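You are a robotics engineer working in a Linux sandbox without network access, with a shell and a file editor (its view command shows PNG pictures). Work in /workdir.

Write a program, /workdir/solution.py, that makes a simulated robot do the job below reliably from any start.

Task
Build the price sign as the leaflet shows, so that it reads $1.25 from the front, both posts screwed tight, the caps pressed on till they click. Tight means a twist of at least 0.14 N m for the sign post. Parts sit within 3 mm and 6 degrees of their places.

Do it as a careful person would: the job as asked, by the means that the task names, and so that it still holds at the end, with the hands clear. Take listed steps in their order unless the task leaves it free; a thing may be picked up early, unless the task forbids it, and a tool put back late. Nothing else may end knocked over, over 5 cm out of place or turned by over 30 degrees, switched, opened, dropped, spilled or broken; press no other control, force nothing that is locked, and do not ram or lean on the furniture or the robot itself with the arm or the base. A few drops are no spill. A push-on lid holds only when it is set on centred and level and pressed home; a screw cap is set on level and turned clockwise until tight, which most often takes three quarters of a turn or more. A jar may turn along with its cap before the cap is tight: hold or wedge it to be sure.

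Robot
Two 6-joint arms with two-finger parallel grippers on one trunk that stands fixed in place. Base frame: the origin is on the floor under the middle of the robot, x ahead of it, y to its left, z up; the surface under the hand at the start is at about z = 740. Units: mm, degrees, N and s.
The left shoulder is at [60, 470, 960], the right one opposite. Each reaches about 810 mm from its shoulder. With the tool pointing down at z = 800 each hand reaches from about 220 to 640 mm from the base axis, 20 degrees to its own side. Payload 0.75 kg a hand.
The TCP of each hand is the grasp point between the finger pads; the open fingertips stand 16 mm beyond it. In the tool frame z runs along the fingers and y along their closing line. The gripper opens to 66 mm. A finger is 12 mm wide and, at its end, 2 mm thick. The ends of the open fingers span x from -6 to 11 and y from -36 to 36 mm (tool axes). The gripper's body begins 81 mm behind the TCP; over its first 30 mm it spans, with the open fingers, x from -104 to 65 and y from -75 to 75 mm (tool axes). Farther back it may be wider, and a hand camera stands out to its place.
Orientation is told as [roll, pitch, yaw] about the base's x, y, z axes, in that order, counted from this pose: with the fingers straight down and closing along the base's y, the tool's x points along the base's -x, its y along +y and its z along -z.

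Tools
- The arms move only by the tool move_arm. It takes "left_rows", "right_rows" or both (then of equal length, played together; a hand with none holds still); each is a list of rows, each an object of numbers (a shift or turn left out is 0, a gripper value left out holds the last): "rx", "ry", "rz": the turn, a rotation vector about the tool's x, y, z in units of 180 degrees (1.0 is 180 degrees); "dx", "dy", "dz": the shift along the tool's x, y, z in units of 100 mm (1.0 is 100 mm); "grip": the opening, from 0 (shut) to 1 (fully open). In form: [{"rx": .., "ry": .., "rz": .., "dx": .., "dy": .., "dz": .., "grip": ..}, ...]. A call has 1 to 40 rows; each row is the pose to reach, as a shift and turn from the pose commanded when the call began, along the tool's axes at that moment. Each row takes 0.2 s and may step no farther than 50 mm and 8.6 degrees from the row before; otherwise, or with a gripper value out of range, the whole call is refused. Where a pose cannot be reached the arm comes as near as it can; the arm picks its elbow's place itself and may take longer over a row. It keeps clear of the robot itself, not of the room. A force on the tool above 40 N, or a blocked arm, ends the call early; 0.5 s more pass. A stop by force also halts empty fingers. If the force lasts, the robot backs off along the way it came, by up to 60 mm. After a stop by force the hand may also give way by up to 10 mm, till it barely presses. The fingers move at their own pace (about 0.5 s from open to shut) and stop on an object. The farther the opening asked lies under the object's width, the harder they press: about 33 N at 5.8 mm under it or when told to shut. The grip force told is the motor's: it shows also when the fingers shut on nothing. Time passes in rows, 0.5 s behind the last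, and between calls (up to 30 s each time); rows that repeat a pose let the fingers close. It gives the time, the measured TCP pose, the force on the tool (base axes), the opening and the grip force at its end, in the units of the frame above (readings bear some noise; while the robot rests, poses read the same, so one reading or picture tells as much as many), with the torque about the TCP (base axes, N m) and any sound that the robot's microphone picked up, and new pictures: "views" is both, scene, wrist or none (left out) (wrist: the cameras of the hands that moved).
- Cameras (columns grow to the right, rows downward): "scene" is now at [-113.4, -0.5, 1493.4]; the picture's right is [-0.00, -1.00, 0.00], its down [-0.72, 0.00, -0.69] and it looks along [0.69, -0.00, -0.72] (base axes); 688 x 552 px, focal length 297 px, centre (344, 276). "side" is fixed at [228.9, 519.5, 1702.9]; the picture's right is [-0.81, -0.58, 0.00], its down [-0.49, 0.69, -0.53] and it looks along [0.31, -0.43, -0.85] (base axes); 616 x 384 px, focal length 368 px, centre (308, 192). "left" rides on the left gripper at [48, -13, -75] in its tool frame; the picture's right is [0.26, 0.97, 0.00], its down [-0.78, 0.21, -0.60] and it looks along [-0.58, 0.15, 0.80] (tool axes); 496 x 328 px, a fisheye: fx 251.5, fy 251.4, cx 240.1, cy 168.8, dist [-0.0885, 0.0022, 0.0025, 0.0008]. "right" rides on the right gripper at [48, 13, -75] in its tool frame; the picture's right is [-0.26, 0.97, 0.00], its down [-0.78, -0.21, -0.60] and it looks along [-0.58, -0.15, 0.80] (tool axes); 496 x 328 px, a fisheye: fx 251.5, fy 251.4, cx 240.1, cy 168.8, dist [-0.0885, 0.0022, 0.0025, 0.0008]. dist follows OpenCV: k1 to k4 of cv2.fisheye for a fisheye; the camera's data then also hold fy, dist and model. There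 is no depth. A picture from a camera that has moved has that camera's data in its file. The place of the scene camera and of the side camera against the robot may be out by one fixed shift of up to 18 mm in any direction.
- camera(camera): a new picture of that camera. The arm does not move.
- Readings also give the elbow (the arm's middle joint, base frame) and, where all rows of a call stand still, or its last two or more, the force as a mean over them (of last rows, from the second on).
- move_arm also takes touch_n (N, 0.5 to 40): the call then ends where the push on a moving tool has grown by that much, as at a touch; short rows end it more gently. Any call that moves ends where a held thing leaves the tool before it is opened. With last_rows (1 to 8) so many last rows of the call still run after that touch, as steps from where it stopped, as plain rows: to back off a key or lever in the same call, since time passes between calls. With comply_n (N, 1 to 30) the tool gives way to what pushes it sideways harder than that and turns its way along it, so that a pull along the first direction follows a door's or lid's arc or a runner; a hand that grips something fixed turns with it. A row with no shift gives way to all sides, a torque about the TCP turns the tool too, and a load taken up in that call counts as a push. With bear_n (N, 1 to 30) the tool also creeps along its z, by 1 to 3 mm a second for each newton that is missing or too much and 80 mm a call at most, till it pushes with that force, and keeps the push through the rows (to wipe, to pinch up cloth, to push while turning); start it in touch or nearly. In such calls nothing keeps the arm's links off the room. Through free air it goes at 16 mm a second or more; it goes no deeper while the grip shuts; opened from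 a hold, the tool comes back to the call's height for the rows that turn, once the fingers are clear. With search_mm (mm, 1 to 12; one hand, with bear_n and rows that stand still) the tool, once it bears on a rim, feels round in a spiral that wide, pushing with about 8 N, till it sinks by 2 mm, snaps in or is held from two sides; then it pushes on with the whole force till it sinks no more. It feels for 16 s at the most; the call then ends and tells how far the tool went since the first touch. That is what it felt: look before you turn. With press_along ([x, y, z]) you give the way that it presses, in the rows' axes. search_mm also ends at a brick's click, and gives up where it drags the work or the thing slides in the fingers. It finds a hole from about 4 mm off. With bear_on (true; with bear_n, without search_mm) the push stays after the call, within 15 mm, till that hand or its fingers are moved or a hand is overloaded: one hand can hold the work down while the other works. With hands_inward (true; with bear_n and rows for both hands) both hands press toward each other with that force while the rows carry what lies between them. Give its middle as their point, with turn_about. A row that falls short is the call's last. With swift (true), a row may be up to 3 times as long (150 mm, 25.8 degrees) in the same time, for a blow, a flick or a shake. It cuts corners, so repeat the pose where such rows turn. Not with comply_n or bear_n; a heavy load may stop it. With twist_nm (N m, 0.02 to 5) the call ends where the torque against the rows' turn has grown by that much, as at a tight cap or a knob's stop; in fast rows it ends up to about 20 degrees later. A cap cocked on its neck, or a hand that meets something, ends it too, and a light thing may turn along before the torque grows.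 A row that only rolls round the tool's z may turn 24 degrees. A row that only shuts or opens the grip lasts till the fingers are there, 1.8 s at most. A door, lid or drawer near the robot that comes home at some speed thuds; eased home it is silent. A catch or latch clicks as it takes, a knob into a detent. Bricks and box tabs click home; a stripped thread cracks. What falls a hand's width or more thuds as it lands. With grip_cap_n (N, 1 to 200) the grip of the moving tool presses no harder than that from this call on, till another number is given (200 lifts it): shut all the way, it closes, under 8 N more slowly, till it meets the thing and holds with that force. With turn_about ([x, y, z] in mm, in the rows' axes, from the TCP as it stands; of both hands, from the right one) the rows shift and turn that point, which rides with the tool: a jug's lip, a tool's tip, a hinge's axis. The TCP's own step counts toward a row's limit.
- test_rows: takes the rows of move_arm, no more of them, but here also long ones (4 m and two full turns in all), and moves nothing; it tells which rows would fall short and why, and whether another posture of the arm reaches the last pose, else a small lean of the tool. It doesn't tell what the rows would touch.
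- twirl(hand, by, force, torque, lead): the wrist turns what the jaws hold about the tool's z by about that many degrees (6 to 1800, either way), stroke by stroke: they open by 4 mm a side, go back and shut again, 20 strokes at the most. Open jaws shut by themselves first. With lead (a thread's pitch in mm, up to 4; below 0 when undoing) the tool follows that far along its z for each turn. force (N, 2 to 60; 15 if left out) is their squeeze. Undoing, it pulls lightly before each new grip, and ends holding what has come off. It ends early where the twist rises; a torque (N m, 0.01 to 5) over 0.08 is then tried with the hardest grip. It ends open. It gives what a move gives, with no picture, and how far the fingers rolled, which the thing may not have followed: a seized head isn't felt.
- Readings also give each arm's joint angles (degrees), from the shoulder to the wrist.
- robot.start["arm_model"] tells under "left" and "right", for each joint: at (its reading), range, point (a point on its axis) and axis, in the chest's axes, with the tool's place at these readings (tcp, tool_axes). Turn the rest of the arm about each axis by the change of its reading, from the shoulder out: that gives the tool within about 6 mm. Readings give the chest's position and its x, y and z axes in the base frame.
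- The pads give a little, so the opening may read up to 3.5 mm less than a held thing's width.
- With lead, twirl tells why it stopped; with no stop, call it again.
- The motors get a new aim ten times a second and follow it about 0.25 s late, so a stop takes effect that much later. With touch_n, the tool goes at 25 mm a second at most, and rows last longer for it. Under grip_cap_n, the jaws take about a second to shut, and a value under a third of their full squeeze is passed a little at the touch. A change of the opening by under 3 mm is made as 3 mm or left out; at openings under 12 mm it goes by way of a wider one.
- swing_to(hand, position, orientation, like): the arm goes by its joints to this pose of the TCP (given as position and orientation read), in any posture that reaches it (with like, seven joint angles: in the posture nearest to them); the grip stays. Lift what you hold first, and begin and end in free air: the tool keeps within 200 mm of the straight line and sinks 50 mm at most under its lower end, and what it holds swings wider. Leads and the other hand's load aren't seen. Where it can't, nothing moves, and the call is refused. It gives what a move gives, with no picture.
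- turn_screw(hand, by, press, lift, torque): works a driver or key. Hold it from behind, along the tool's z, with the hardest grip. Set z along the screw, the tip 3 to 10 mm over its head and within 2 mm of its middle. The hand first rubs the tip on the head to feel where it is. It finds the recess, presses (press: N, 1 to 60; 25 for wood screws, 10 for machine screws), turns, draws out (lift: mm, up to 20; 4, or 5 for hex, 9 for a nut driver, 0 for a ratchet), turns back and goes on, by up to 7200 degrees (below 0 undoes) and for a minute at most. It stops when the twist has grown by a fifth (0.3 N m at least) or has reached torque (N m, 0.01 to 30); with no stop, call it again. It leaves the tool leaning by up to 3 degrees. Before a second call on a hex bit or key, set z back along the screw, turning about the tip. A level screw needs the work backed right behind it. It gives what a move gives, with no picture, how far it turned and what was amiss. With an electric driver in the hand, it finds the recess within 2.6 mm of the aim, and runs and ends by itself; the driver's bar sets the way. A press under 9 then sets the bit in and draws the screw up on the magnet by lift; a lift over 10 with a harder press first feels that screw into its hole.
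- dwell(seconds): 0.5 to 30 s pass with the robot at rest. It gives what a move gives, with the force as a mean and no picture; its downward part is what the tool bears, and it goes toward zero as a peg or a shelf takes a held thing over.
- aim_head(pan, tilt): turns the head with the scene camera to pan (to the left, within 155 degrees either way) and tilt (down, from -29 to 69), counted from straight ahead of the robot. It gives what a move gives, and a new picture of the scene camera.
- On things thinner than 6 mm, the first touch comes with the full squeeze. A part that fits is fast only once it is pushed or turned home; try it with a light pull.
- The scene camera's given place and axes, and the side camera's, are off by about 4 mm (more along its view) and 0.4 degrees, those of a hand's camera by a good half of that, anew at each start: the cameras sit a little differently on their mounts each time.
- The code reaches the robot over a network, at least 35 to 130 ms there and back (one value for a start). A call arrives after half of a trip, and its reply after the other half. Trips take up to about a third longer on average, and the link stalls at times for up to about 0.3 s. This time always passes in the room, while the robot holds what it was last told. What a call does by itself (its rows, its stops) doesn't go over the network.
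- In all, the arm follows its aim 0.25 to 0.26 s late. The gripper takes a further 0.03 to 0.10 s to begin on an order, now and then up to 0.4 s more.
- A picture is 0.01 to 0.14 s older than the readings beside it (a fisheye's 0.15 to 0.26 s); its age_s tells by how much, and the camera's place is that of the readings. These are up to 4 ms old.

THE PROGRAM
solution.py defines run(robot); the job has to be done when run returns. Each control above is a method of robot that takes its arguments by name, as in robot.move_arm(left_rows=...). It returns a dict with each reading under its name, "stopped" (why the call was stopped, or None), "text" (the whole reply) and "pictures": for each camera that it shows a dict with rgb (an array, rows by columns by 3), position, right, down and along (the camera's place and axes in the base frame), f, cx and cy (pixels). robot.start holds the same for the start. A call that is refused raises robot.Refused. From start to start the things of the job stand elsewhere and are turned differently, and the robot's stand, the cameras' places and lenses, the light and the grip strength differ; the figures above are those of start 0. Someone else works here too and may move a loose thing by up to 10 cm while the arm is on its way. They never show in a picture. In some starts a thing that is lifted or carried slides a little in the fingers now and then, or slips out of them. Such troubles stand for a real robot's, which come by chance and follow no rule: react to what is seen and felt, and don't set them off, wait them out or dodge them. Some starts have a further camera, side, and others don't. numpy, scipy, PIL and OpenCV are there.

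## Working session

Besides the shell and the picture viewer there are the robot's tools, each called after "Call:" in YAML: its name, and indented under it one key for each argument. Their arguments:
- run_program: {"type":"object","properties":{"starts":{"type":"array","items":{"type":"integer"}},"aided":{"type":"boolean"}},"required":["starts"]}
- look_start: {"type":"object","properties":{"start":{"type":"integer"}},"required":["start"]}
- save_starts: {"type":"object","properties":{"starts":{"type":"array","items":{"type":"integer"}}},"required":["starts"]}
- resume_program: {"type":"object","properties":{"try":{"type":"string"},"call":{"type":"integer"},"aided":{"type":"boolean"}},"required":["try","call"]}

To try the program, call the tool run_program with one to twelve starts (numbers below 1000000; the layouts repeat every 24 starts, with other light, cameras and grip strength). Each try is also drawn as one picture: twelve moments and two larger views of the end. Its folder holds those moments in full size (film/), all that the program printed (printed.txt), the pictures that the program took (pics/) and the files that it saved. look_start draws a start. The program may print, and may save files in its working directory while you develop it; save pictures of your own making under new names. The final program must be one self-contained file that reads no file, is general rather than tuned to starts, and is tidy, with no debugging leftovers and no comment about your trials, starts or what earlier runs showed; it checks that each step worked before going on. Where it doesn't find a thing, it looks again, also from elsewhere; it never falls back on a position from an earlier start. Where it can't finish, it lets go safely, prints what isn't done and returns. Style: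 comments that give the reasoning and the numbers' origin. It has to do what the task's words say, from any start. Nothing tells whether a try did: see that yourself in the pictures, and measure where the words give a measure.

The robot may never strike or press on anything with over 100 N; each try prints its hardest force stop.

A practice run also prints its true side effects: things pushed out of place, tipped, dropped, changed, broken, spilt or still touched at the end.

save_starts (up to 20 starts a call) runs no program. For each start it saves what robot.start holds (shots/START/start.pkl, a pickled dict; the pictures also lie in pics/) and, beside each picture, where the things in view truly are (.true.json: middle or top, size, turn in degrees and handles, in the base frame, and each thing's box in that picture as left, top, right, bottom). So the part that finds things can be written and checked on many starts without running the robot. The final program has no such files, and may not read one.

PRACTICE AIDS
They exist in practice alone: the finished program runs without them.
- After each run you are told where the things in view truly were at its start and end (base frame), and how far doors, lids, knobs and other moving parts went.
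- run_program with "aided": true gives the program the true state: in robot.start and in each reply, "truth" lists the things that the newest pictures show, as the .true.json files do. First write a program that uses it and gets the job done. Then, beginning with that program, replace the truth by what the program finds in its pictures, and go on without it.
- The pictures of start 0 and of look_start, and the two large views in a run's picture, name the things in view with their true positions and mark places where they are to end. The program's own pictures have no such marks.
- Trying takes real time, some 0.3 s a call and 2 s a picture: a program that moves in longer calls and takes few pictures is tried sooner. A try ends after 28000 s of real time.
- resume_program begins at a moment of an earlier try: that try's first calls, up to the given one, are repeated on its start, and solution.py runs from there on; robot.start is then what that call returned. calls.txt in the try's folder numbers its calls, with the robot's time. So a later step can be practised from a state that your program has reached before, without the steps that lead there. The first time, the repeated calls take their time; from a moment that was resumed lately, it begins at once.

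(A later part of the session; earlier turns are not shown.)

```bash
cd /workdir && cat src/a_geom.py src/b_shapes.py src/c_view.py src/d_hand.py
```

```text
import collections
import functools
import itertools

import cv2
import numpy as np
from scipy.spatial import ConvexHull, cKDTree
from scipy.spatial.transform import Rotation

# ---------------------------------------------------------------------------
# Poses and the arms' kinematics. Lengths are mm, angles degrees, poses 4 x 4.
# ---------------------------------------------------------------------------

HANDS = ("left", "right")
OTHER = {"left": "right", "right": "left"}
TABLE = 740.0
DOWN = np.diag([-1.0, 1.0, -1.0])  # the tool's axes at orientation [0, 0, 0]
UP = np.array([0.0, 0.0, 1.0])

# Link lengths: robot.start["arm_model"] turned back to zero readings.
SHOULDER = {"left": np.array([60.0, 470.0, 960.0]), "right": np.array([60.0, -470.0, 960.0])}
ROLL_SIGN = {"left": -1.0, "right": 1.0}
UPPER_ARM = np.array([59.6, 0.0, 300.0])
FOREARM = 300.0
WRIST_TO_TCP = 199.8


def rot_x(a):
    c, s = np.cos(np.radians(a)), np.sin(np.radians(a))
    return np.array([[1, 0, 0], [0, c, -s], [0, s, c]])


def rot_y(a):
    c, s = np.cos(np.radians(a)), np.sin(np.radians(a))
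    return np.array([[c, 0, s], [0, 1, 0], [-s, 0, c]])


def rot_z(a):
    c, s = np.cos(np.radians(a)), np.sin(np.radians(a))
    return np.array([[c, -s, 0], [s, c, 0], [0, 0, 1]])


def turn(vector):
    return cv2.Rodrigues(np.radians(np.asarray(vector, float)))[0]


def turn_of(R):
    skew = np.array([R[2, 1] - R[1, 2], R[0, 2] - R[2, 0], R[1, 0] - R[0, 1]]) / 2
    sine, cosine = np.linalg.norm(skew), (np.trace(R) - 1) / 2
    if cosine < -0.9:
        return Rotation.from_matrix(R).as_rotvec(degrees=True)
    return np.degrees(skew * (np.arctan2(sine, cosine) / sine if sine > 1e-9 else 1.0))


def pose(p=(0, 0, 0), R=None):
    T = np.eye(4)
    T[:3, 3] = p
    if R is not None:
        T[:3, :3] = R
    return T


def nudge(x):
    """The pose of a shift x[:3] and a turn x[3:]."""
    return pose(x[:3], turn(x[3:]))


def gap(A, B):
    """Shift and turn from A to B, in A's axes."""
    D = inverse(A) @ B
    return np.r_[D[:3, 3], turn_of(D[:3, :3])]


def inverse(T):
    return pose(-T[:3, :3].T @ T[:3, 3], T[:3, :3].T)


def carry(T, points):
    return np.asarray(points, float) @ T[:3, :3].T + T[:3, 3]


def shifted(T, by):
    return pose(T[:3, 3] + by, T[:3, :3])


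def between(A, B, share):
    return A @ nudge(gap(A, B) * share)


def standing(x, y, yaw=0.0, z=TABLE):
    return pose((x, y, z), rot_z(yaw))


def yaw_of(T):
    return np.degrees(np.arctan2(T[1, 0], T[0, 0]))


def lean_of(T):
    return np.degrees(np.arccos(np.clip(T[2, 2], -1, 1)))


def wrap(angle, period=360.0):
    return (angle + period / 2) % period - period / 2


def unit(v):
    v = np.asarray(v, float)
    return v / np.maximum(np.linalg.norm(v, axis=-1, keepdims=True), 1e-12)


def length(v):
    return np.linalg.norm(v, axis=-1)


def tool_axes(yaw=0.0, pitch=0.0):
    """Fingers down and turned by yaw, then tipped about their closing line to point along yaw."""
    return rot_z(yaw) @ rot_y(-pitch) @ DOWN


def links(hand, q):
    """The poses of the upper arm, the forearm and the tool at the six joint angles q."""
    s = ROLL_SIGN[hand]
    upper = pose(SHOULDER[hand], rot_z(s * q[0]) @ rot_y(q[1]))
    fore = upper @ pose(UPPER_ARM, rot_y(q[2]) @ rot_z(s * q[3]))
    return upper, fore, fore @ pose(UP * FOREARM, rot_y(q[4]) @ rot_z(s * q[5])) @ pose(UP * WRIST_TO_TCP)


def forward(hand, q):
    return links(hand, q)[2]


def jacobian(hand, q):
    """The tool's shift and turn, in its own axes, for a degree of each joint."""
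    s, (upper, fore, tool) = ROLL_SIGN[hand], links(hand, q)
    wrist = carry(fore, UP * FOREARM)
    axes = np.array([s * UP, upper[:3, 1], upper[:3, 1], s * fore[:3, 2], fore[:3, 1], s * tool[:3, 2]])
    levers = tool[:3, 3] - np.array([upper[:3, 3], upper[:3, 3], fore[:3, 3], wrist, wrist, wrist])
    return np.c_[np.radians(np.cross(axes, levers)) @ tool[:3, :3], axes @ tool[:3, :3]].T


def joints(hand, T):
    """Joint angles for a tool pose (elbow up, wrist bent down), or None beyond reach."""
    s = ROLL_SIGN[hand]
    w = T[:3, 3] - T[:3, 2] * WRIST_TO_TCP - SHOULDER[hand]
    upper, crank = length(UPPER_ARM), np.arctan2(UPPER_ARM[0], UPPER_ARM[2])
    cosine = (w @ w - upper ** 2 - FOREARM ** 2) / (2 * upper * FOREARM)
    if abs(cosine) >= 1:
        return None
    bend = np.arccos(cosine)
    swing = np.degrees(np.arctan2(w[1], w[0]))
    shoulder = np.degrees(np.arctan2(np.hypot(w[0], w[1]), w[2]) - crank
                          - np.arctan2(FOREARM * np.sin(bend), upper + FOREARM * cosine))
    elbow = np.degrees(bend + crank)
    M = (rot_z(swing) @ rot_y(shoulder + elbow)).T @ T[:3, :3]
    return np.array([s * swing, shoulder, elbow, s * np.degrees(np.arctan2(M[1, 2], M[0, 2])),
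                     np.degrees(np.arccos(np.clip(M[2, 2], -1, 1))),
                     s * np.degrees(np.arctan2(M[2, 1], -M[2, 0]))])


def read_pose(reply, hand):
    R = Rotation.from_euler("xyz", reply[hand + "_orientation"], degrees=True).as_matrix() @ DOWN
    return pose(reply[hand + "_position"], R)


# ---------------------------------------------------------------------------
# Shapes: the edges that a thing shows and the solids with which it hides others.
# ---------------------------------------------------------------------------

BLUE, YELLOW, RED, DARK, WHITE, CHROME, SLATE = range(7)
EDGE_STEP = 2.0


class Shape:
    """Edge samples (point, tangent, the normals of the two faces, stuff, is a hole's rim),
    upright round bodies, whose outline depends on the viewpoint, and the solids that hide and collide."""

    def __init__(self):
        self.edges = np.zeros((0, 14))
        self.rounds = np.zeros((0, 7))  # x, y, radius, z, the normal's radial and z part, stuff
        self.hulls = []
        self.drums = []
        self.skin = np.zeros((0, 3))  # points on the solids

    def _add(self, points, tangents, first, second, stuff, hole=False):
        n = len(points)
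        parts = [np.broadcast_to(v, (n, 3)) for v in (points, tangents, first, second)]
        self.edges = np.vstack([self.edges, np.hstack(parts + [np.tile([stuff, hole], (n, 1))])])

    def line(self, a, b, first, second, stuff, hole=False):
        a, b = np.array(a, float), np.array(b, float)
        n = max(1, int(length(b - a) / EDGE_STEP) - 1)
        shares = (np.arange(n) + 1) / (n + 1)
        self._add(a + shares[:, None] * (b - a), unit(b - a), unit(first), unit(second), stuff, hole)

    def rim(self, x, y, z, radius, facing, stuff, hole=False):
        a = np.linspace(0, 2 * np.pi, max(16, int(2 * np.pi * radius / EDGE_STEP)), endpoint=False)
        out = np.c_[np.cos(a), np.sin(a), 0 * a]
        self._add(out * radius + (x, y, z), np.cross(UP, out), UP * facing, -out if hole else out, stuff, hole)

    def box(self, low, high, stuff):
        corners, axes = np.array([low, high], float), np.eye(3)
        for i, j, k in ((0, 1, 2), (1, 2, 0), (2, 0, 1)):
            for u, v in itertools.product((0, 1), repeat=2):
                ends = corners.copy()
                ends[:, j], ends[:, k] = corners[u, j], corners[v, k]
                self.line(*ends, axes[j] * (2 * u - 1), axes[k] * (2 * v - 1), stuff)
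        return self.block(*corners.T)

    def block(self, xs, ys, zs, step=6.0):
        return self.solid(list(itertools.product(xs, ys, zs)), step)

    def solid(self, corners, step=6.0):
        hull = ConvexHull(corners)
        self.hulls.append(np.unique(hull.equations.round(6), axis=0))
        pairs = {tuple(sorted(pair)) for face in hull.simplices for pair in itertools.combinations(face, 2)}
        for a, b in hull.points[np.array(sorted(pairs))]:
            self._cover(np.linspace(a, b, int(length(b - a) / step) + 2))
        return self

    def pillar(self, x, y, radius, low, high):
        self.drums.append((x, y, radius, low, high))
        self._cover([(x + radius * np.cos(a), y + radius * np.sin(a), z) for a in np.arange(12) * np.pi / 6
                     for z in np.linspace(low, high, int((high - low) / 8) + 2)])
        return self

    def _cover(self, points):
        self.skin = np.unique(np.vstack([self.skin, points]).round(3), axis=0)
        self.low, self.high = self.skin.min(0), self.skin.max(0)

    def slot(self, x, y, z, long, wide, stuff):
        """Only its long sides: the chamfered ends seem to move with the light."""
        for s in (-1, 1):
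            self.line((x - long / 2, y + s * wide / 2, z), (x + long / 2, y + s * wide / 2, z),
                      UP, (0, -s, 0), stuff, True)

    def lathe(self, x, y, profile, stuff):
        """A smooth round surface through the (radius, z) points of profile, listed upward."""
        profile = np.array(profile, float)
        along = unit(np.gradient(profile, axis=0))
        n = len(profile)
        self.rounds = np.vstack([self.rounds, np.c_[np.tile([x, y], (n, 1)), profile, along[:, 1], -along[:, 0],
                                                    np.full(n, stuff)]])

    def drum(self, x, y, radius, low, high, stuff):
        heights = np.linspace(low, high, max(4, int((high - low) / EDGE_STEP) + 1))[1:-1]
        self.lathe(x, y, [(radius, z) for z in heights], stuff)
        self.rim(x, y, low, radius, -1, stuff)
        self.rim(x, y, high, radius, 1, stuff)
        return self.pillar(x, y, radius, low, high)

    def plate(self, outline, thick, stuff):
        """A card standing in the x-z plane; outline runs anticlockwise seen from the front (-y)."""
        points = np.array([(x, 0, z) for x, z in outline], float)
        half = np.array([0, thick / 2, 0])
        for a, b in zip(points, np.roll(points, -1, axis=0)):
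            out = np.array([b[2] - a[2], 0, a[0] - b[0]])
            for s in (-1, 1):
                self.line(a + s * half, b + s * half, (0, s, 0), out, stuff)
        return self

    def join(self, other, at):
        """Takes on another shape that has only straight edges, shifted to at."""
        self.edges = np.vstack([self.edges, other.edges + np.r_[at, np.zeros(11)]])
        self.hulls += [np.c_[faces[:, :3], faces[:, 3] - faces[:, :3] @ at] for faces in other.hulls]
        self._cover(other.skin + at)
        return self

    def seen_from(self, eye):
        """Edges facing the eye: points, tangents, outward directions, stuff, kind (0 outline, 1 crease, 2 hole)."""
        P, T, A, B = (self.edges[:, i:i + 3] for i in (0, 3, 6, 9))
        sight = unit(eye - P)
        a, b = np.sum(A * sight, 1), np.sum(B * sight, 1)
        hole = self.edges[:, 13] > 0
        keep = np.where(hole, a > 0.15, np.maximum(a, b) > 0.02)
        kind = np.where(hole, 2, np.minimum(a, b) > 0.02)
        # Across a crease or a hole's rim "outward" points from the first face to the second.
        out = np.where((kind == 0)[:, None], A + B, B - A * (kind == 1)[:, None])
        found = [np.c_[P, T, out, self.edges[:, 12], kind][keep]]
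        x, y, radius, z, radial, rising, stuff = self.rounds.T
        far, bearing = np.hypot(eye[0] - x, eye[1] - y), np.arctan2(eye[1] - y, eye[0] - x)
        cosine = (radial * radius + rising * (z - eye[2])) / np.maximum(radial * far, 1e-6)
        for s in (-1, 1):
            angle = bearing + s * np.arccos(np.clip(cosine, -1, 1))
            P = np.c_[x + radius * np.cos(angle), y + radius * np.sin(angle), z]
            N = np.c_[radial * np.cos(angle), radial * np.sin(angle), rising]
            found.append(np.c_[P, unit(np.cross(N, eye - P)), N, stuff, 0 * z][np.abs(cosine) < 1])
        return np.vstack(found)

    def hides(self, eye, points, grow):
        """Which of the points lie behind or in a solid that is grown by so many mm."""
        ray = points - eye
        ray = np.where(np.abs(ray) < 1e-9, 1e-9, ray)
        hidden = np.zeros(len(points), bool)
        for faces in self.hulls:
            rate = ray @ faces[:, :3].T
            t = (grow - faces[:, :3] @ eye - faces[:, 3]) / np.where(rate == 0, 1e-12, rate)
            enter, leave = np.where(rate < 0, t, -np.inf).max(1), np.where(rate < 0, np.inf, t).min(1)
            hidden |= (enter < np.minimum(leave, 1)) & (leave > 0)
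        for x, y, radius, low, high in self.drums:
            offset = eye[:2] - (x, y)
            a, b = np.sum(ray[:, :2] ** 2, 1), ray[:, :2] @ offset
            square = b * b - a * (offset @ offset - (radius + grow) ** 2)
            root = np.sqrt(np.maximum(square, 0))
            t = np.stack([(low - grow - eye[2]) / ray[:, 2], (high + grow - eye[2]) / ray[:, 2]])
            enter, leave = np.maximum(t.min(0), (-b - root) / a), np.minimum(t.max(0), (-b + root) / a)
            hidden |= (square > 0) & (enter < np.minimum(leave, 1)) & (leave > 0)
        return hidden

    def distance(self, points, far):
        """A lower bound of the points' least distance from the solids, at most far."""
        points = points[np.all((points > self.low - far) & (points < self.high + far), 1)]
        if not len(points):
            return far
        found = [(points @ faces[:, :3].T + faces[:, 3]).max(1).min() for faces in self.hulls]
        for x, y, radius, low, high in self.drums:
            found.append(np.maximum(length(points[:, :2] - (x, y)) - radius,
                                    np.abs(points[:, 2] - (low + high) / 2) - (high - low) / 2).min())
        return min(far, *found)


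def clearance(ours, theirs, far):
    """The least distance, at most far, between two lists of (shape, pose)."""
    if not ours or not theirs:
        return far
    centres = np.array([carry(T, (shape.low + shape.high) / 2) for shape, T in theirs])
    radii = np.array([length(shape.high - shape.low) / 2 for shape, _ in theirs])
    for shape, T in ours:
        back = inverse(T)
        outside = np.maximum(np.maximum(shape.low - carry(back, centres), carry(back, centres) - shape.high), 0)
        for i in np.flatnonzero(length(outside) - radii < far):
            other, there = theirs[i][0], back @ theirs[i][1]
            far = min(shape.distance(carry(there, other.skin), far), other.distance(carry(inverse(there), shape.skin), far))
            if far <= 0:
                return far
    return far


# ---------------------------------------------------------------------------
# Pictures, and fitting shapes to the edges in them.
# ---------------------------------------------------------------------------

GAMMA = 2.2


def ramp(value, low, high):
    return np.clip((value - low) / (high - low), 0.0, 1.0)


def traits(rgb):
    """For each stuff a number that is high on it; ratios, so that the light's strength drops out."""
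    r, g, b = rgb[..., 0], rgb[..., 1], rgb[..., 2]
    blue = (b - r) / (b + r + 20)
    dark = -np.log((r + g + b) / 3 + 12)
    return np.stack([blue, (np.minimum(r, g) - b) / (g + b + 20), (r - np.maximum(g, b)) / (r + g + 20),
                     dark, np.log(np.minimum(r, b) + 12), 0 * r, blue + 0.3 * dark], -1)


class View:
    """One picture with its lens."""

    def __init__(self, picture):
        self.rgb = np.asarray(picture["rgb"], np.float32)
        self.height, self.width = self.rgb.shape[:2]
        # The lens blurs light, not pixel values, so edges lie true only with the gamma taken out.
        self.light = cv2.GaussianBlur(self.rgb ** GAMMA, (0, 0), 0.6)
        self.f = np.array([picture["f"], picture.get("fy", picture["f"])])
        self.dist = picture.get("dist")
        self.centre = np.array([picture["cx"], picture["cy"]]) - (0.5 if self.dist is None else 0.0)
        u, _, v = np.linalg.svd(np.array([picture["right"], picture["down"], picture["along"]], float).T)
        self.given = pose(picture["position"], u @ v)
        self.likeness = None
        self.usable = np.zeros((self.height, self.width), bool)
        self.usable[3:-3, 3:-3] = True
        if self.dist is not None:
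            rows, columns = np.mgrid[:self.height, :self.width]
            self.usable &= np.hypot(columns - self.centre[0], rows - self.centre[1]) < 245  # the image circle

    def _bent(self, angle):
        return angle * np.polyval(np.r_[self.dist[::-1], 1.0], angle * angle)

    def project(self, P):
        if self.dist is None:
            return P[..., :2] / np.maximum(P[..., 2:], 1e-3) * self.f + self.centre
        radius = np.maximum(length(P[..., :2]), 1e-9)
        angle = np.minimum(np.arctan2(radius, P[..., 2]), 1.5)
        return P[..., :2] * (self._bent(angle) / radius)[..., None] * self.f + self.centre

    def rays(self, pixels):
        d = (np.asarray(pixels, float) - self.centre) / self.f
        if self.dist is None:
            return unit(np.concatenate([d, np.ones_like(d[..., :1])], -1))
        angles = np.linspace(0, 1.5, 600)
        angle = np.interp(length(d), self._bent(angles), angles)[..., None]
        return np.concatenate([unit(d) * np.sin(angle), np.cos(angle)], -1)

    def sees(self, pixels):
        u, v = np.round(pixels).astype(int).T
        inside = (u >= 0) & (u < self.width) & (v >= 0) & (v < self.height)
        return inside & self.usable[np.clip(v, 0, self.height - 1), np.clip(u, 0, self.width - 1)]

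    def sample(self, image, pixels):
        pixels = pixels.astype(np.float32)
        return cv2.remap(image, pixels[..., 0], pixels[..., 1], cv2.INTER_LINEAR, borderMode=cv2.BORDER_REPLICATE)


class Outline:
    """The edge samples of one shape as a view should show them, and the edges found across each."""

    def __init__(self, view, shape, place, hiders=(), spacing=3.0):
        """place and the hiders' places are poses in the camera's frame."""
        self.view = view
        found = shape.seen_from(inverse(place)[:3, 3])
        P = carry(place, found[:, :3])
        pixels = view.project(P)
        keep = (P[:, 2] > 5) & view.sees(pixels)
        for other, where in ((shape, place), *hiders):
            back = inverse(where)
            keep[keep] = ~other.hides(back[:3, 3], carry(back, P[keep]), -0.25 if other is shape else 0.4)
        along = view.project(P + found[:, 3:6] @ place[:3, :3].T * 0.1) - pixels
        keep &= length(along) * 10 * length(P) / view.f[0] > 0.2  # an edge seen end-on has no direction
        # One sample to a cell, as close neighbours tell the same.
        index = np.flatnonzero(keep)
        index = index[np.argsort(found[index, 10], kind="stable")]
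        cells = np.floor(pixels[index] / spacing).astype(int)
        index = index[np.unique(cells[:, 0] * 4096 + cells[:, 1], return_index=True)[1]]
        found, P, self.pixels, along = found[index], P[index], pixels[index], unit(along[index])
        normal = np.c_[along[:, 1], -along[:, 0]]
        outward = view.project(P + found[:, 6:9] @ place[:3, :3].T * 0.1) - self.pixels
        self.normal = normal * np.where(np.sum(normal * outward, 1) < 0, -1, 1)[:, None]
        self.points, self.stuff, self.kind = found[:, :3], found[:, 9].astype(int), found[:, 10].astype(int)
        # Pixels along the normal for each mm and degree that the shape moves in its own axes.
        slope = np.stack([np.sum((view.project(P + axis * 0.1) - self.pixels) * self.normal, 1) * 10
                          for axis in place[:3, :3].T], 1)
        self.slope = np.c_[slope, np.radians(np.cross(self.points, slope))]

    def search(self, reach):
        """For each sample the four likeliest edges within reach pixels: offsets and weights."""
        n, view = len(self.pixels), self.view
        self.offsets, self.weights = np.zeros((n, 4)), np.zeros((n, 4))
        if not n:
            return self
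        steps = np.arange(-reach - 2.5, reach + 2.6, 0.5)
        line = self.pixels[:, None] + steps[None, :, None] * self.normal[:, None]
        side = (self.normal[:, ::-1] * (1, -1))[:, None]
        light = sum(view.sample(view.light, line + k * side) for k in (-1.2, 0, 1.2)) / 3
        rise, colour = length(light[:, 2:] - light[:, :-2]), light ** (1 / GAMMA)
        before, middle, after = rise[:, 2:-4], rise[:, 3:-3], rise[:, 4:-2]
        inner, outer = colour[:, 1:-7], colour[:, 7:-1]
        contrast = length(colour[:, 5:-3] - colour[:, 3:-5]) / np.sqrt(3)
        curve = np.minimum(before - 2 * middle + after, -1e-6)
        offsets = steps[4:-4] + np.clip((before - after) / (4 * curve), -0.25, 0.25)
        weights = ramp(contrast / np.sqrt((inner + outer).mean(2) / 2 + 25), 0.12, 0.7)
        weights *= (middle >= before) & (middle > after) & view.sees(line[:, 4:-4].reshape(-1, 2)).reshape(n, -1)
        weights *= self._agreement(inner, outer)
        best = np.argsort(-weights, axis=1)[:, :4]
        self.offsets, self.weights = np.take_along_axis(offsets, best, 1), np.take_along_axis(weights, best, 1)
        return self

    def found(self):
        """The share of the samples that lie on an edge. Creases, which the light may hide, count less;
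        a long thing that fits but for its ends lies elsewhere."""
        counts = np.where(self.kind == 0, 1.0, 0.2)
        hit = ramp((self.weights * (np.abs(self.offsets) < 1.0)).max(1), 0.05, 0.25)
        share, ends = hit @ counts / max(counts.sum(), 1.0), counts * (unit(self.slope[:, :3])[:, 0] ** 2 > 0.4)
        return float(min(share, hit @ ends / ends.sum() + 0.25) if ends.sum() > 8 else share)

    def _agreement(self, inner, outer):
        """How well the colours on both sides of an edge suit the sample's stuff and kind."""
        stuff, kind = self.stuff[:, None], self.kind[:, None]
        inside, outside = traits(inner), traits(outer)
        own_in, own_out = (np.take_along_axis(t, stuff[..., None], 2)[..., 0] for t in (inside, outside))
        # Per stuff: the trait's value from which it is that stuff, and its drop at a clear outline.
        start = np.array([0.0, 0.25, 0.22, -5.0, 4.0, -9.0, -1.75])[stuff]
        width = np.array([0.12, 0.15, 0.12, 0.35, 0.4, 1.0, 0.12])[stuff]
        drop = np.array([0.12, 0.15, 0.12, 0.25, 0.2, 1.0, 0.1])[stuff]
        is_in, is_out = ramp(own_in, start, start + width), ramp(own_out, start, start + width)
        outline = np.where(stuff == CHROME, 0.7, is_in * (0.15 + 0.85 * ramp(own_in - own_out, 0.2 * drop, drop)))
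        crease = 0.5 * is_in * is_out
        hole = is_in * ramp(outside[..., DARK] - inside[..., DARK], 0.05, 0.25)
        return np.choose(kind, [outline, crease, hole])


CLUTTER = 0.08  # the weight of "no edge of mine is here"
EDGE_NOISE = 0.9  # pixels; about twice an edge's scatter, as neighbouring samples err alike


def edge_likelihood(offsets, weights, moved, sigma):
    return weights * np.exp(-0.5 * ((offsets - moved[..., None]) / sigma) ** 2)


def settle(slope, offsets, weights, mean, spread, start, sigmas, noise):
    """Expectation-maximisation: the step x, drawn from (mean, spread), that puts the samples on edges.
    Gives x, its covariance and a score."""
    x, prior = start, np.linalg.inv(spread)
    for sigma in sigmas:
        like = edge_likelihood(offsets, weights, slope @ x, sigma)
        share = like / (CLUTTER + like.sum(1, keepdims=True)) / max(noise, sigma) ** 2
        firmness = prior + (slope * share.sum(1)[:, None]).T @ slope
        x = np.linalg.solve(firmness, prior @ mean + slope.T @ (share * offsets).sum(1))
    like = edge_likelihood(offsets, weights, slope @ x, sigmas[-1])
    # Neighbouring samples are not independent, so the evidence is counted at a third.
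    score = np.log1p(like.sum(1) / CLUTTER).sum() / 3 - 0.5 * (x - mean) @ prior @ (x - mean)
    return x, np.linalg.inv(firmness), score


def best_start(slope, offsets, weights, mean, spread, noise, tries=2500):
    """The best of many random steps from the prior, each of the most promising ones settled first."""
    rng = np.random.default_rng(0)
    steps = rng.standard_normal((tries, len(spread))) * rng.uniform(0.3, 1.3, (tries, 1))
    root = np.linalg.cholesky(spread)
    steps[0] = np.linalg.solve(root, -mean)
    penalty = 0.5 * np.sum(steps ** 2, 1)
    steps = mean + steps @ root.T
    few = rng.permutation(len(slope))[:160]
    like = edge_likelihood(offsets[few], weights[few], steps @ slope[few].T, 2.5).sum(2)
    scores = np.log1p(like / CLUTTER).sum(1) / 3 - penalty
    results = [settle(slope, offsets, weights, mean, spread, steps[i], (3, 2.5, 2, 1.5, 1.2, 1, 0.8, 0.8), noise)
               for i in {0, *np.argsort(-scores)[:12]}]
    return max(results, key=lambda result: result[2])[0]


# ---------------------------------------------------------------------------
# The gripper. A finger's points are (x, distance from its pad, z) in the tool's frame,
# triangulated from the hand cameras' pictures at several openings.
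# ---------------------------------------------------------------------------

MOUNT = {"left": pose((48.0, -13.0, -75.0), rot_z(75.15) @ rot_x(-36.64)),
         "right": pose((48.0, 13.0, -75.0), rot_z(104.85) @ rot_x(-36.64))}
FULL_OPENING = 66.0
# Straight stretches of a finger's outline: from, to, outward direction.
FINGER_LINES = (((9.22, 3.52, 13.99), (17.89, 21.85, -28.78), (0.5, 0.7, 0.5)),
                ((9.57, 0.11, 16.99), (-0.41, 0.0, 16.71), (0.0, -1.0, 0.5)),
                ((-0.95, 0.0, 17.12), (-13.9, 3.59, -18.5), (-0.5, -1.0, 0.0)),
                ((-15.59, 4.06, -23.38), (-24.9, 6.68, -49.33), (-0.5, -1.0, 0.0)))
FINGER_BLADE = ((9.6, 0, 17), (-0.6, 0, 17), (9, 2.3, 17), (-0.6, 2.3, 17), (20, 26, -38), (-20, 26, -38),
                (21, 4, -40), (-33, 8, -72), (21, 6, -72), (21, 27, -72), (-33, 27, -72))
FINGER_KNUCKLE = [(20 + 9.5 * np.cos(a), y, -51 + 9.5 * np.sin(a)) for a in np.arange(10) * np.pi / 5 for y in (5, 26)]


def finger_shape(side):
    shape, mirror = Shape(), np.array([1.0, side, 1.0])
    for a, b, out in FINGER_LINES:
        to_eye = unit(MOUNT["left"][:3, 3] * (1, 0, 1) - a)
        shape.line(a * mirror, b * mirror, (0.3 * unit(out) + to_eye) * mirror, (0.3 * unit(out) - to_eye) * mirror,
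                   DARK)
    return shape


FINGER_OUTLINE = {side: finger_shape(side) for side in (-1, 1)}
FINGER_SOLID = {side: Shape().solid(np.array(FINGER_BLADE) * (1, side, 1), 8).solid(
    np.array(FINGER_KNUCKLE) * (1, side, 1), 12) for side in (-1, 1)}
# Behind the fingers: their bar, the motor, the bracket that stands out, and the wrist.
PALM_SOLID = (Shape().block((-25, 22), (-75, 75), (-111, -80), 12).block((-40, 20), (-20, 20), (-140, -85), 20)
              .block((-107, -40), (-26, 26), (-133, -92), 14).block((-32, 32), (-32, 32), (-228, -140), 20))
LENS_SOLID = Shape().block((-17, 17), (-17, 17), (-20, 8), 12)
UPPER_ARM_SOLID = Shape().block((-35, 35), (-45, 45), (-30, 330), 30).block((0, 90), (-50, 50), (265, 335), 30)
FOREARM_SOLID = Shape().block((-28, 28), (-36, 36), (0, FOREARM + 20), 20)


def finger_solids(tool, opening):
    return [(FINGER_SOLID[side], tool @ pose((0, side * opening / 2, 0))) for side in (-1, 1)]


def hand_solids(hand, tool, opening):
    return finger_solids(tool, opening) + [(PALM_SOLID, tool), (LENS_SOLID, tool @ pose(MOUNT[hand][:3, 3]))]


def mask_fingers(view, mount, opening):
    """Takes the camera's own fingers, with a margin of about 3 pixels, out of the usable picture."""
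    rows, columns = np.mgrid[0:view.height:2, 0:view.width:2]
    far = view.rays(np.c_[columns.ravel(), rows.ravel()] + 0.5) * 500
    hidden = np.zeros(len(far), bool)
    for shape, place in finger_solids(inverse(mount), opening):
        back = inverse(place)
        hidden |= shape.hides(back[:3, 3], carry(back, far), 0.3)
    hidden = cv2.dilate(hidden.reshape(rows.shape).astype(np.uint8), np.ones((3, 3), np.uint8))
    view.usable &= np.kron(hidden, np.ones((2, 2), np.uint8))[:view.height, :view.width] == 0
```

```bash
cd /workdir && cat src/e_parts.py src/f_belief.py src/g_arm.py
```

```text
# ---------------------------------------------------------------------------
# The kit, measured from close pictures. A part's origin is the middle of its underside;
# x runs to the right of someone who reads the sign, y to its back, z up.
# ---------------------------------------------------------------------------

BASE_TOP = 15.0
STUD_X, STUD_Y, STUD_TOP = 112.0, 7.5, 30.0
FOOT_SLOT_Y = -32.5
POST_FOOT, POST_SHOULDER, POST_TOP = 40.0, 114.0, 146.0
RAIL_HEIGHT = {"tile rail": 20.0, "grooved rail": 22.0}
TILE_HEIGHT, TILE_THICK = 72.0, 6.0
SLOT_X = (-74.0, -33.0, 0.0, 33.0, 74.0)
PRICE = "$1.25"
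ROUND = ("post", "cap")
# What stands in the two holders: the tiles in their rack, of which one slot is narrow, and the cards in their stand.
CONTENTS = {"rack": [("point tile" if x == 78 else "tile", (x, 0, 4)) for x in (-78, -26, 26, 78)]
            + [("tile", (x, 65, 36)) for x in (-52, 0, 52)],
            "stand": [("header card", (0, 22, 4.5)), ("foot card", (0, -22, 4.5))]}


def base_shape():
    shape = Shape().box((-131.7, -47.2, 0), (131.7, 47.2, BASE_TOP - 0.4), BLUE)  # less its rounded edges
    shape.slot(0, FOOT_SLOT_Y, BASE_TOP, 42.5, 6.3, BLUE)
    for x in (-STUD_X, STUD_X):
        shape.drum(x, STUD_Y, 3.6, BASE_TOP, STUD_TOP - 1, CHROME)
    return shape


def rail_shape(height, bore, slots):
    shape = Shape().box((-98, -10.95, 0), (98, 10.95, height - 0.3), DARK)
    for side in (-1, 1):
        shape.drum(side * STUD_X, 0, 12, 0, height, DARK).rim(side * STUD_X, 0, height, bore, 1, DARK, True)
        shape.block((side * 90, side * 108), (-8, 8), (0, height + 0.3))
    for x, long, wide in slots:
        shape.slot(x, 0, height, long, wide, DARK)
    return shape


def tile_shape(wide):
    return Shape().box((-wide / 2, -TILE_THICK / 2, 0), (wide / 2, TILE_THICK / 2, TILE_HEIGHT), YELLOW)


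def cap_shape():
    dome = [(10 * np.cos(a), 12 + 10 * np.sin(a)) for a in np.radians(np.arange(0, 91, 7.5))]
    shape = Shape()
    shape.lathe(0, 0, [(10, z) for z in (1.5, 4, 6.5, 9)] + dome, RED)
    shape.rim(0, 0, 0, 10, -1, RED)
    return shape.pillar(0, 0, 10, 0, 12).pillar(0, 0, 7, 12, 19)


def card_shape(top, tabs, tab_wide, tab_high, stuff):
    """top is the outline from the lower right corner round to the lower left one."""
    outline = list(top)
    shape = Shape().solid([(x, y, z) for x, z in top for y in (-2, 2)])
    for x in tabs:
        left, right = x - tab_wide / 2, x + tab_wide / 2
        outline += [(left, tab_high), (left, 0), (right, 0), (right, tab_high)]
        shape.block((left, right), (-2, 2), (0, tab_high))
    return shape.plate(outline, 4, stuff)


def mirrored(half):
    return list(half) + [(-x, z) for x, z in half[::-1] if x]


SHAPES = {
    "base": base_shape(),
    "post": Shape().drum(0, 0, 13, 0, POST_FOOT, CHROME).drum(0, 0, 6.5, POST_FOOT, POST_SHOULDER, CHROME)
    .drum(0, 0, 3.95, POST_SHOULDER, POST_TOP, CHROME),
    "tile rail": rail_shape(RAIL_HEIGHT["tile rail"], 7.2, [(x, 37 if x else 21, 8.2) for x in SLOT_X]),
    "grooved rail": rail_shape(RAIL_HEIGHT["grooved rail"], 4.65, [(x, 31, 6.0) for x in (-49, 49)]),
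    "tile": tile_shape(36),
    "point tile": tile_shape(20),
    "cap": cap_shape(),
    "header card": card_shape(mirrored([(95, 11)] + [(x, 81 - 14 * (x / 95) ** 2) for x in (95, 76, 57, 38, 19, 0)]),
                              (-50, 50), 31.5, 11, RED),
    "foot card": card_shape(mirrored([(42.2, 11), (45, 13.8), (45, 42.2), (42.2, 45)]), (0,), 41, 11, WHITE),
    "rack": Shape().box((-110, -17.7, 0), (110, 17.7, 17.2), SLATE).box((-110, 47.3, 0), (110, 82.7, 49), SLATE),
    "stand": Shape().box((-85.4, -37, 0), (85.4, 37, 14.7), SLATE),
}


def filled(holder):
    shape = Shape().join(SHAPES[holder], (0, 0, 0))
    for kind, at in CONTENTS[holder]:
        shape.join(SHAPES[kind], at)
    return shape


FILLED = {holder: filled(holder) for holder in CONTENTS}


# ---------------------------------------------------------------------------
# The belief: one Kalman filter over the arms' errors, the cameras' mounts and all parts' places.
# Every picture corrects them together, so a held part is known well against its target even
# though the arm itself is millimetres and degrees from where it reads.
# ---------------------------------------------------------------------------

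def transfer(T):
    """The matrix that turns a small shift and turn of a frame into that of a frame at T in it."""
    R, arm = T[:3, :3].T, np.radians(np.cross(np.eye(3), T[:3, 3]).T)
    return np.block([[R, R @ arm], [np.zeros((3, 3)), R]])


def sigmas(shift, angle):
    return np.r_[np.broadcast_to(shift, 3), np.broadcast_to(angle, 3)]


def spread_about(frame, sigma):
    """The covariance, in a body's axes, of shifts and turns of so many mm and degrees about a frame in it."""
    A = transfer(inverse(frame))
    return A @ np.diag(np.square(sigma)) @ A.T


# A fit of a body to a picture: the share of its outline that lies on edges, how many pixels were searched,
# how far it moved for that, and its covariances against the camera.
Match = collections.namedtuple("Match", "share outline reach moved prior after slack")


class Body:
    """A rigid thing whose place counts from its parent: another body, an arm, or the room (None)."""

    def __init__(self, kind, place, parent=None):
        self.kind, self.place, self.parent = kind, place, parent
        self.shape = SHAPES.get(kind)
        self.slots = None
        self.lost = self.checked = False

    @property
    def pose(self):
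        return self.place if self.parent is None else self.parent.pose @ self.place

    @property
    def missing(self):
        return self.lost or isinstance(self.parent, Body) and self.parent.missing

    def slope(self, size):
        """How its pose, in its own axes, changes with the filter's state."""
        J = np.zeros((6, size)) if self.parent is None else transfer(self.place) @ self.parent.slope(size)
        J[:, self.slots] += np.eye(6)
        return J

    def correct(self, step):
        self.place = self.place @ nudge(step)

    def rides_on(self, other):
        return self is other or self.parent is other or isinstance(self.parent, Body) and self.parent.rides_on(other)


class Belief:
    def __init__(self):
        self.frames = []
        self.spread = np.zeros((0, 0))

    def add(self, frame, sigma):
        n = len(self.spread)
        frame.slots = slice(n, n + len(sigma))
        self.spread = np.pad(self.spread, (0, len(sigma)))
        self.spread[frame.slots, frame.slots] = np.diag(np.square(sigma))
        self.frames.append(frame)
        return frame

    def slope(self, body, base=None):
        """How the body's pose against base changes with the state."""
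        J = body.slope(len(self.spread))
        if base is not None:
            J = J - transfer(inverse(base.pose) @ body.pose) @ base.slope(len(self.spread))
        return J

    def doubt(self, body, base=None):
        J = self.slope(body, base)
        return J @ self.spread @ J.T

    def correct(self, step):
        for frame in self.frames:
            frame.correct(step[frame.slots])

    def rewrite(self, slots, rows, sigma):
        """The states in slots become rows @ state, with fresh noise."""
        F = np.eye(len(self.spread))
        F[slots] = rows
        self.spread = F @ self.spread @ F.T
        self.spread[slots, slots] += np.diag(np.square(sigma))

    def loosen(self, body, spread):
        self.spread[body.slots, body.slots] += spread

    def attach(self, body, parent, sigma=np.zeros(6)):
        """Hands the body to another parent where it is."""
        rows = self.slope(body, parent)
        body.place, body.parent = body.pose if parent is None else inverse(parent.pose) @ body.pose, parent
        self.rewrite(body.slots, rows, sigma)

    def put(self, body, parent, place, sigma):
        """Forgets where the body was: it is at place on parent."""
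        body.place, body.parent, body.lost = place, parent, False
        self.rewrite(body.slots, 0.0, sigma)

    def match(self, view, camera, body, hiders, slack=0.0, shape=None):
        """Fits a body's edges to a picture, allowing for the further covariance slack.
        Gives None if too little of it is in view."""
        shape, back = shape or body.shape, inverse(camera.pose)
        place = start = back @ body.pose
        hiders = [(solid, back @ where) for solid, where in hiders]
        outline = Outline(view, shape, place, hiders)
        if len(outline.pixels) < 14:
            return None
        # The shapes are good to about 0.1 mm, which no number of pictures improves.
        prior = self.doubt(body, camera) + slack + np.diag(sigmas(0.1, 0.08) ** 2)
        wander = np.sqrt(np.sum(outline.slope @ prior * outline.slope, 1))
        widest = int(np.clip(3 * np.percentile(wander, 90) + 2, 4, 60))
        for reach in [widest] * (1 + (widest > 16)) + [10] * (widest > 10) + [4, 3]:
            moved = gap(start, place)
            outline = Outline(view, shape, place, hiders).search(reach)
            if len(outline.pixels) < 10:
                return None
            data = outline.slope, outline.offsets, outline.weights
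            first = best_start(*data, -moved, prior, EDGE_NOISE) if reach > 4 else np.zeros(6)
            step, after, _ = settle(*data, -moved, prior, first, (2, 1.4, 1, 0.8, 0.8), EDGE_NOISE)
            place = place @ nudge(step)
        outline, moved = Outline(view, shape, place, hiders).search(3), gap(start, place)
        believable = moved @ np.linalg.solve(prior, moved) < 7 ** 2
        return Match(outline.found() * believable, outline, widest, moved, prior, after, slack)

    def accept(self, match, camera, body):
        self.loosen(body, match.slack)
        gain = self.spread @ self.slope(body, camera).T @ np.linalg.inv(match.prior)
        self.spread -= gain @ (match.prior - match.after) @ gain.T
        self.spread = (self.spread + self.spread.T) / 2
        self.correct(gain @ match.moved)


# ---------------------------------------------------------------------------
# The arms: where they truly are, and how to bring them somewhere.
# ---------------------------------------------------------------------------

# How far an arm is off its readings, from fitting pictures in many postures: joint offsets, their
# change with the angle (sine, cosine), the gears' play, the arm's foot, and the tool's seat.
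PLAY = np.array([0.04, 0.04, 0.04, 0.22, 0.08, 0.26])
ARM_SIGMAS = np.r_[0.7, 0.7, 0.8, 1.5, 1.4, 1.6, np.full(12, 0.2), PLAY, sigmas(4.5, 0.2), sigmas(0.5, 0.2)]
# A moving joint trails its command by this many degrees (friction).
FRICTION = np.array([0.13, 0.80, 0.40, 0.10, 0.20, 0.16])
# Degrees that each joint gives for a N m, from pulling at a heavy thing.
SOFTNESS = np.array([0.8, 0.25, 0.27, 2.0, 1.3, 6.0])
# The joints' ranges, less a reserve; the elbow and the wrist are kept off their straight postures.
LOWEST = np.array([-150.0, -95.0, 26.0, -168.0, 18.0, -168.0])
HIGHEST = np.array([150.0, 67.0, 168.0, 168.0, 120.0, 168.0])


class Stuck(Exception):
    """A step did not work; the caller looks again and retries."""


def sag(hand, q):
    """What the command must differ from q to bear the arm's weight; fitted to moves in free air."""
    J = jacobian(hand, q)
    down = -forward(hand, q)[2, :3]
    levers = down @ (J[:3] + np.radians(np.cross(J[3:].T, -110 * UP)).T) * 57.3  # of the hand's middle, mm
    return np.array([0, -0.004, -0.0015, -0.012, -0.007, 0]) * levers + (0, 0.77, 0, 0, 0, 0)


def give(hand, q, force):
    """What the command must differ from q for the tool to push with a force (base axes)."""
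    return SOFTNESS * ((force @ forward(hand, q)[:3, :3]) @ jacobian(hand, q)[:3]) * 0.0573


class Arm:
    def __init__(self, hand):
        self.hand = hand
        self.errors = np.zeros(len(ARM_SIGMAS))
        self.q = self.command = self.opening = self.slots = self.camera = None
        self.lags = np.array([-FRICTION, FRICTION])  # the command's lead going down and up, learnt as it moves
        self.held = self.hold = None  # the part in the fingers and the grip on it

    def unstrained(self, q):
        """The command that holds a posture with no friction taken up."""
        return forward(self.hand, q + sag(self.hand, q) + self.lags.mean(0))

    def bent(self, q):
        e, a = self.errors, np.radians(q)
        return q + e[:6] + e[6:12] * np.sin(a) + e[12:18] * np.cos(a) + e[18:24]

    def pose_at(self, q):
        foot = pose(SHOULDER[self.hand])
        return (foot @ nudge(self.errors[24:30]) @ inverse(foot) @ forward(self.hand, self.bent(q))
                @ nudge(self.errors[30:]))

    def refresh(self):
        self.pose = self.pose_at(self.q)

    def slope(self, size):
        J, a = jacobian(self.hand, self.bent(self.q)), np.radians(self.q)
        rows = np.zeros((6, size))
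        rows[:, self.slots] = np.c_[J, J * np.sin(a), J * np.cos(a), J,
                                    transfer(shifted(self.pose, -SHOULDER[self.hand])), np.eye(6)]
        return rows

    def correct(self, step):
        self.errors = self.errors + step
        self.refresh()

    def aim(self, T, rounds=2):
        """The joint readings at which the tool is truly at T, or None if that is out of reach."""
        read = T
        for _ in range(rounds):
            q = joints(self.hand, read)
            if q is None:
                return None
            read = read @ inverse(self.pose_at(q)) @ T
        return joints(self.hand, read)

    def solids(self, q=None, opening=None):
        q = self.q if q is None else q
        upper, fore, _ = links(self.hand, q)
        return (hand_solids(self.hand, self.pose_at(q), self.opening if opening is None else opening)
                + [(FOREARM_SOLID, fore), (UPPER_ARM_SOLID, upper)])


def reserve(q):
    """Degrees left to the nearest joint limit; below 0 if the posture is not to be used."""
    return -1.0 if q is None else float(np.minimum(q - LOWEST, HIGHEST - q).min())


def row_of(start, T):
    return dict(zip(("dx", "dy", "dz", "rx", "ry", "rz"), (gap(start, T) / sigmas(100.0, 180.0)).tolist()))


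class Rig:
    """The robot's controls, with the arms' state kept up to date."""

    def __init__(self, robot):
        self.robot, self.belief, self.sounds = robot, Belief(), []
        self.arms = {hand: Arm(hand) for hand in HANDS}
        self.left, self.right = self.arms.values()
        for arm in self.arms.values():
            self.belief.add(arm, ARM_SIGMAS)
            arm.camera = self.belief.add(Body("camera", MOUNT[arm.hand], arm), sigmas((1.6, 1.3, 2.8), 0.25))
        self.read(robot.start)

    def other(self, arm):
        return self.arms[OTHER[arm.hand]]

    def read(self, reply):
        self.reply = reply
        self.sounds += [sound for sound in ("click", "thud", "crack") if sound in reply.get("text", "")]
        for arm in self.arms.values():
            q = joints(arm.hand, read_pose(reply, arm.hand))
            told = np.delete(reply[arm.hand + "_joint angles"], 2)
            if q is None or np.abs(q - told).max() > 3:
                q = told
            if arm.q is not None:
                # A joint that has moved may have crossed its play.
                kept = np.exp(-np.maximum(np.abs(q - arm.q) - 0.1, 0) / 1.0)
                slots = slice(arm.slots.start + 18, arm.slots.start + 24)
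                self.belief.rewrite(slots, np.eye(len(self.belief.spread))[slots] * kept[:, None],
                                    PLAY * np.sqrt(1 - kept ** 2))
                arm.errors[18:24] *= kept
                # What the model of the errors leaves out grows with the way that the joints go.
                index = arm.slots.start + np.arange(6)
                self.belief.spread[index, index] += 0.012 ** 2 * np.minimum(np.abs(q - arm.q), 60)
            arm.q, arm.opening = q, reply[arm.hand + "_grip_width"]
            arm.refresh()
        return reply

    def call(self, name, **arguments):
        return self.read(getattr(self.robot, name)(**arguments))

    def swing(self, arm, q):
        """A move by the joints through free air; after it the commanded pose is known."""
        arm.command = T = arm.unstrained(q)
        self.call("swing_to", hand=arm.hand, position=T[:3, 3].tolist(), like=np.insert(q, 2, 0).tolist(),
                  orientation=Rotation.from_matrix(T[:3, :3] @ DOWN).as_euler("xyz", degrees=True).tolist())

    def play(self, arm, commands, opening=None, **options):
        """Sends commanded poses as rows. Gives why the call stopped, or None."""
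        for first in range(0, len(commands), 40):
            part = commands[first:first + 40]
            rows = [row_of(arm.command, T) for T in part]
            if opening is not None:
                rows[0]["grip"] = float(np.clip(opening / FULL_OPENING, 0, 1))
            reply = self.call("move_arm", **{arm.hand + "_rows": rows}, **options)
            arm.command = part[-1]
            if reply["stopped"]:
                self.anchor(arm)
                return reply["stopped"]
        return None

    def anchor(self, arm):
        """After a stop the commanded pose is only roughly the measured one; a swing on the spot fixes it."""
        measured = read_pose(self.reply, arm.hand)
        try:
            self.swing(arm, arm.q)
        except self.robot.Refused:
            arm.command = measured

    def follow(self, arm, path, speed, opening=None, push=None, free=True, **options):
        """Goes along joint postures at about speed mm/s, easing in and out. The command leads each joint
        by its sag and by its friction in the direction it moves, so that the arm arrives where asked.
        push is a force that the tool is to exert on the way; only free moves teach about the friction."""
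        hand, path = arm.hand, np.array([arm.q, *path])
        poses = [forward(hand, q) for q in path]
        steps = np.array([gap(A, B) for A, B in zip(poses, poses[1:])])
        # In rows of 0.2 s; a degree counts as 5 mm, which keeps the turns within the rows' limit.
        rows = np.r_[0, np.cumsum(np.maximum(length(steps[:, :3]), 5 * length(steps[:, 3:])) + 1e-6)] / (0.2 * speed)
        count = int(np.ceil(rows[-1] + min(rows[-1], 2.0)))
        ease = np.minimum(np.arange(count) + 1, np.arange(count, 0, -1)).clip(max=3)
        way = np.array([np.interp(np.cumsum(ease) / ease.sum() * rows[-1], rows, column) for column in path.T]).T
        commanded = joints(hand, arm.command)
        lead = arm.lags.mean(0) if commanded is None else np.clip(commanded - arm.q - sag(hand, arm.q), *arm.lags)
        at, heading, commands = arm.q.copy(), np.zeros(6), []
        for q in way:
            # Starting a joint scatters it by 0.12 degrees, so for less it is left alone.
            moves = (np.abs(q - at) > 0.12) | (np.sign(q - at) * heading > 0)
            heading, at = np.where(moves, np.sign(q - at), heading), np.where(moves, q, at)
            lead = np.where(moves, np.where(heading > 0, arm.lags[1], arm.lags[0]), lead)
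            commands.append(forward(hand, at + sag(hand, at) + lead + (0 if push is None else give(hand, at, push))))
        stopped = self.play(arm, in_steps(arm.command, commands), opening, **options)
        miss = (at - arm.q) * np.abs(heading)
        if free and not stopped and np.abs(miss).max() < 2.0:
            # Half of a miss is the scatter of single moves; a quarter holds for the other direction too.
            arm.lags = arm.lags + miss * np.where([heading < 0, heading > 0], 0.5, 0.25)
            half = np.clip(np.diff(arm.lags, axis=0) / 2, 0.5 * FRICTION, 2 * FRICTION)
            arm.lags = np.clip(arm.lags.mean(0), -2.5, 2.5) + half * [[-1], [1]]
        return stopped

    def line(self, arm, goal, start=None, step=12.0):
        """Postures along the straight way to a true tool pose, or None if one is out of reach."""
        start = arm.pose if start is None else start
        way = gap(start, goal)
        count = int(max(length(way[:3]), 3 * length(way[3:])) / step) + 1
        path = [arm.aim(between(start, goal, (i + 1) / count)) for i in range(count)]
        return None if any(reserve(q) < -6 or q is None for q in path) else path

    def slide(self, arm, goal, speed=60.0, opening=None, **options):
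        path = self.line(arm, goal)
        if path is None:
            raise Stuck("a straight move is out of reach")
        return self.follow(arm, path, speed, opening, **options)

    def relax(self, arm):
        """Takes the strain off the arm, so that it does not spring when it lets go."""
        self.play(arm, in_steps(arm.command, [arm.unstrained(arm.q)]))

    def grip(self, arm, opening, **options):
        return self.play(arm, [arm.command] * 2, opening, **options)


def in_steps(start, commands):
    """The same commands, with rows put in between where a step would be too long for one."""
    rows = []
    for T in commands:
        way = gap(start, T)
        count = int(max(length(way[:3]) / 48, length(way[3:]) / 8.3)) + 1
        rows += [between(start, T, (i + 1) / count) for i in range(count)]
        start = T
    return rows
```

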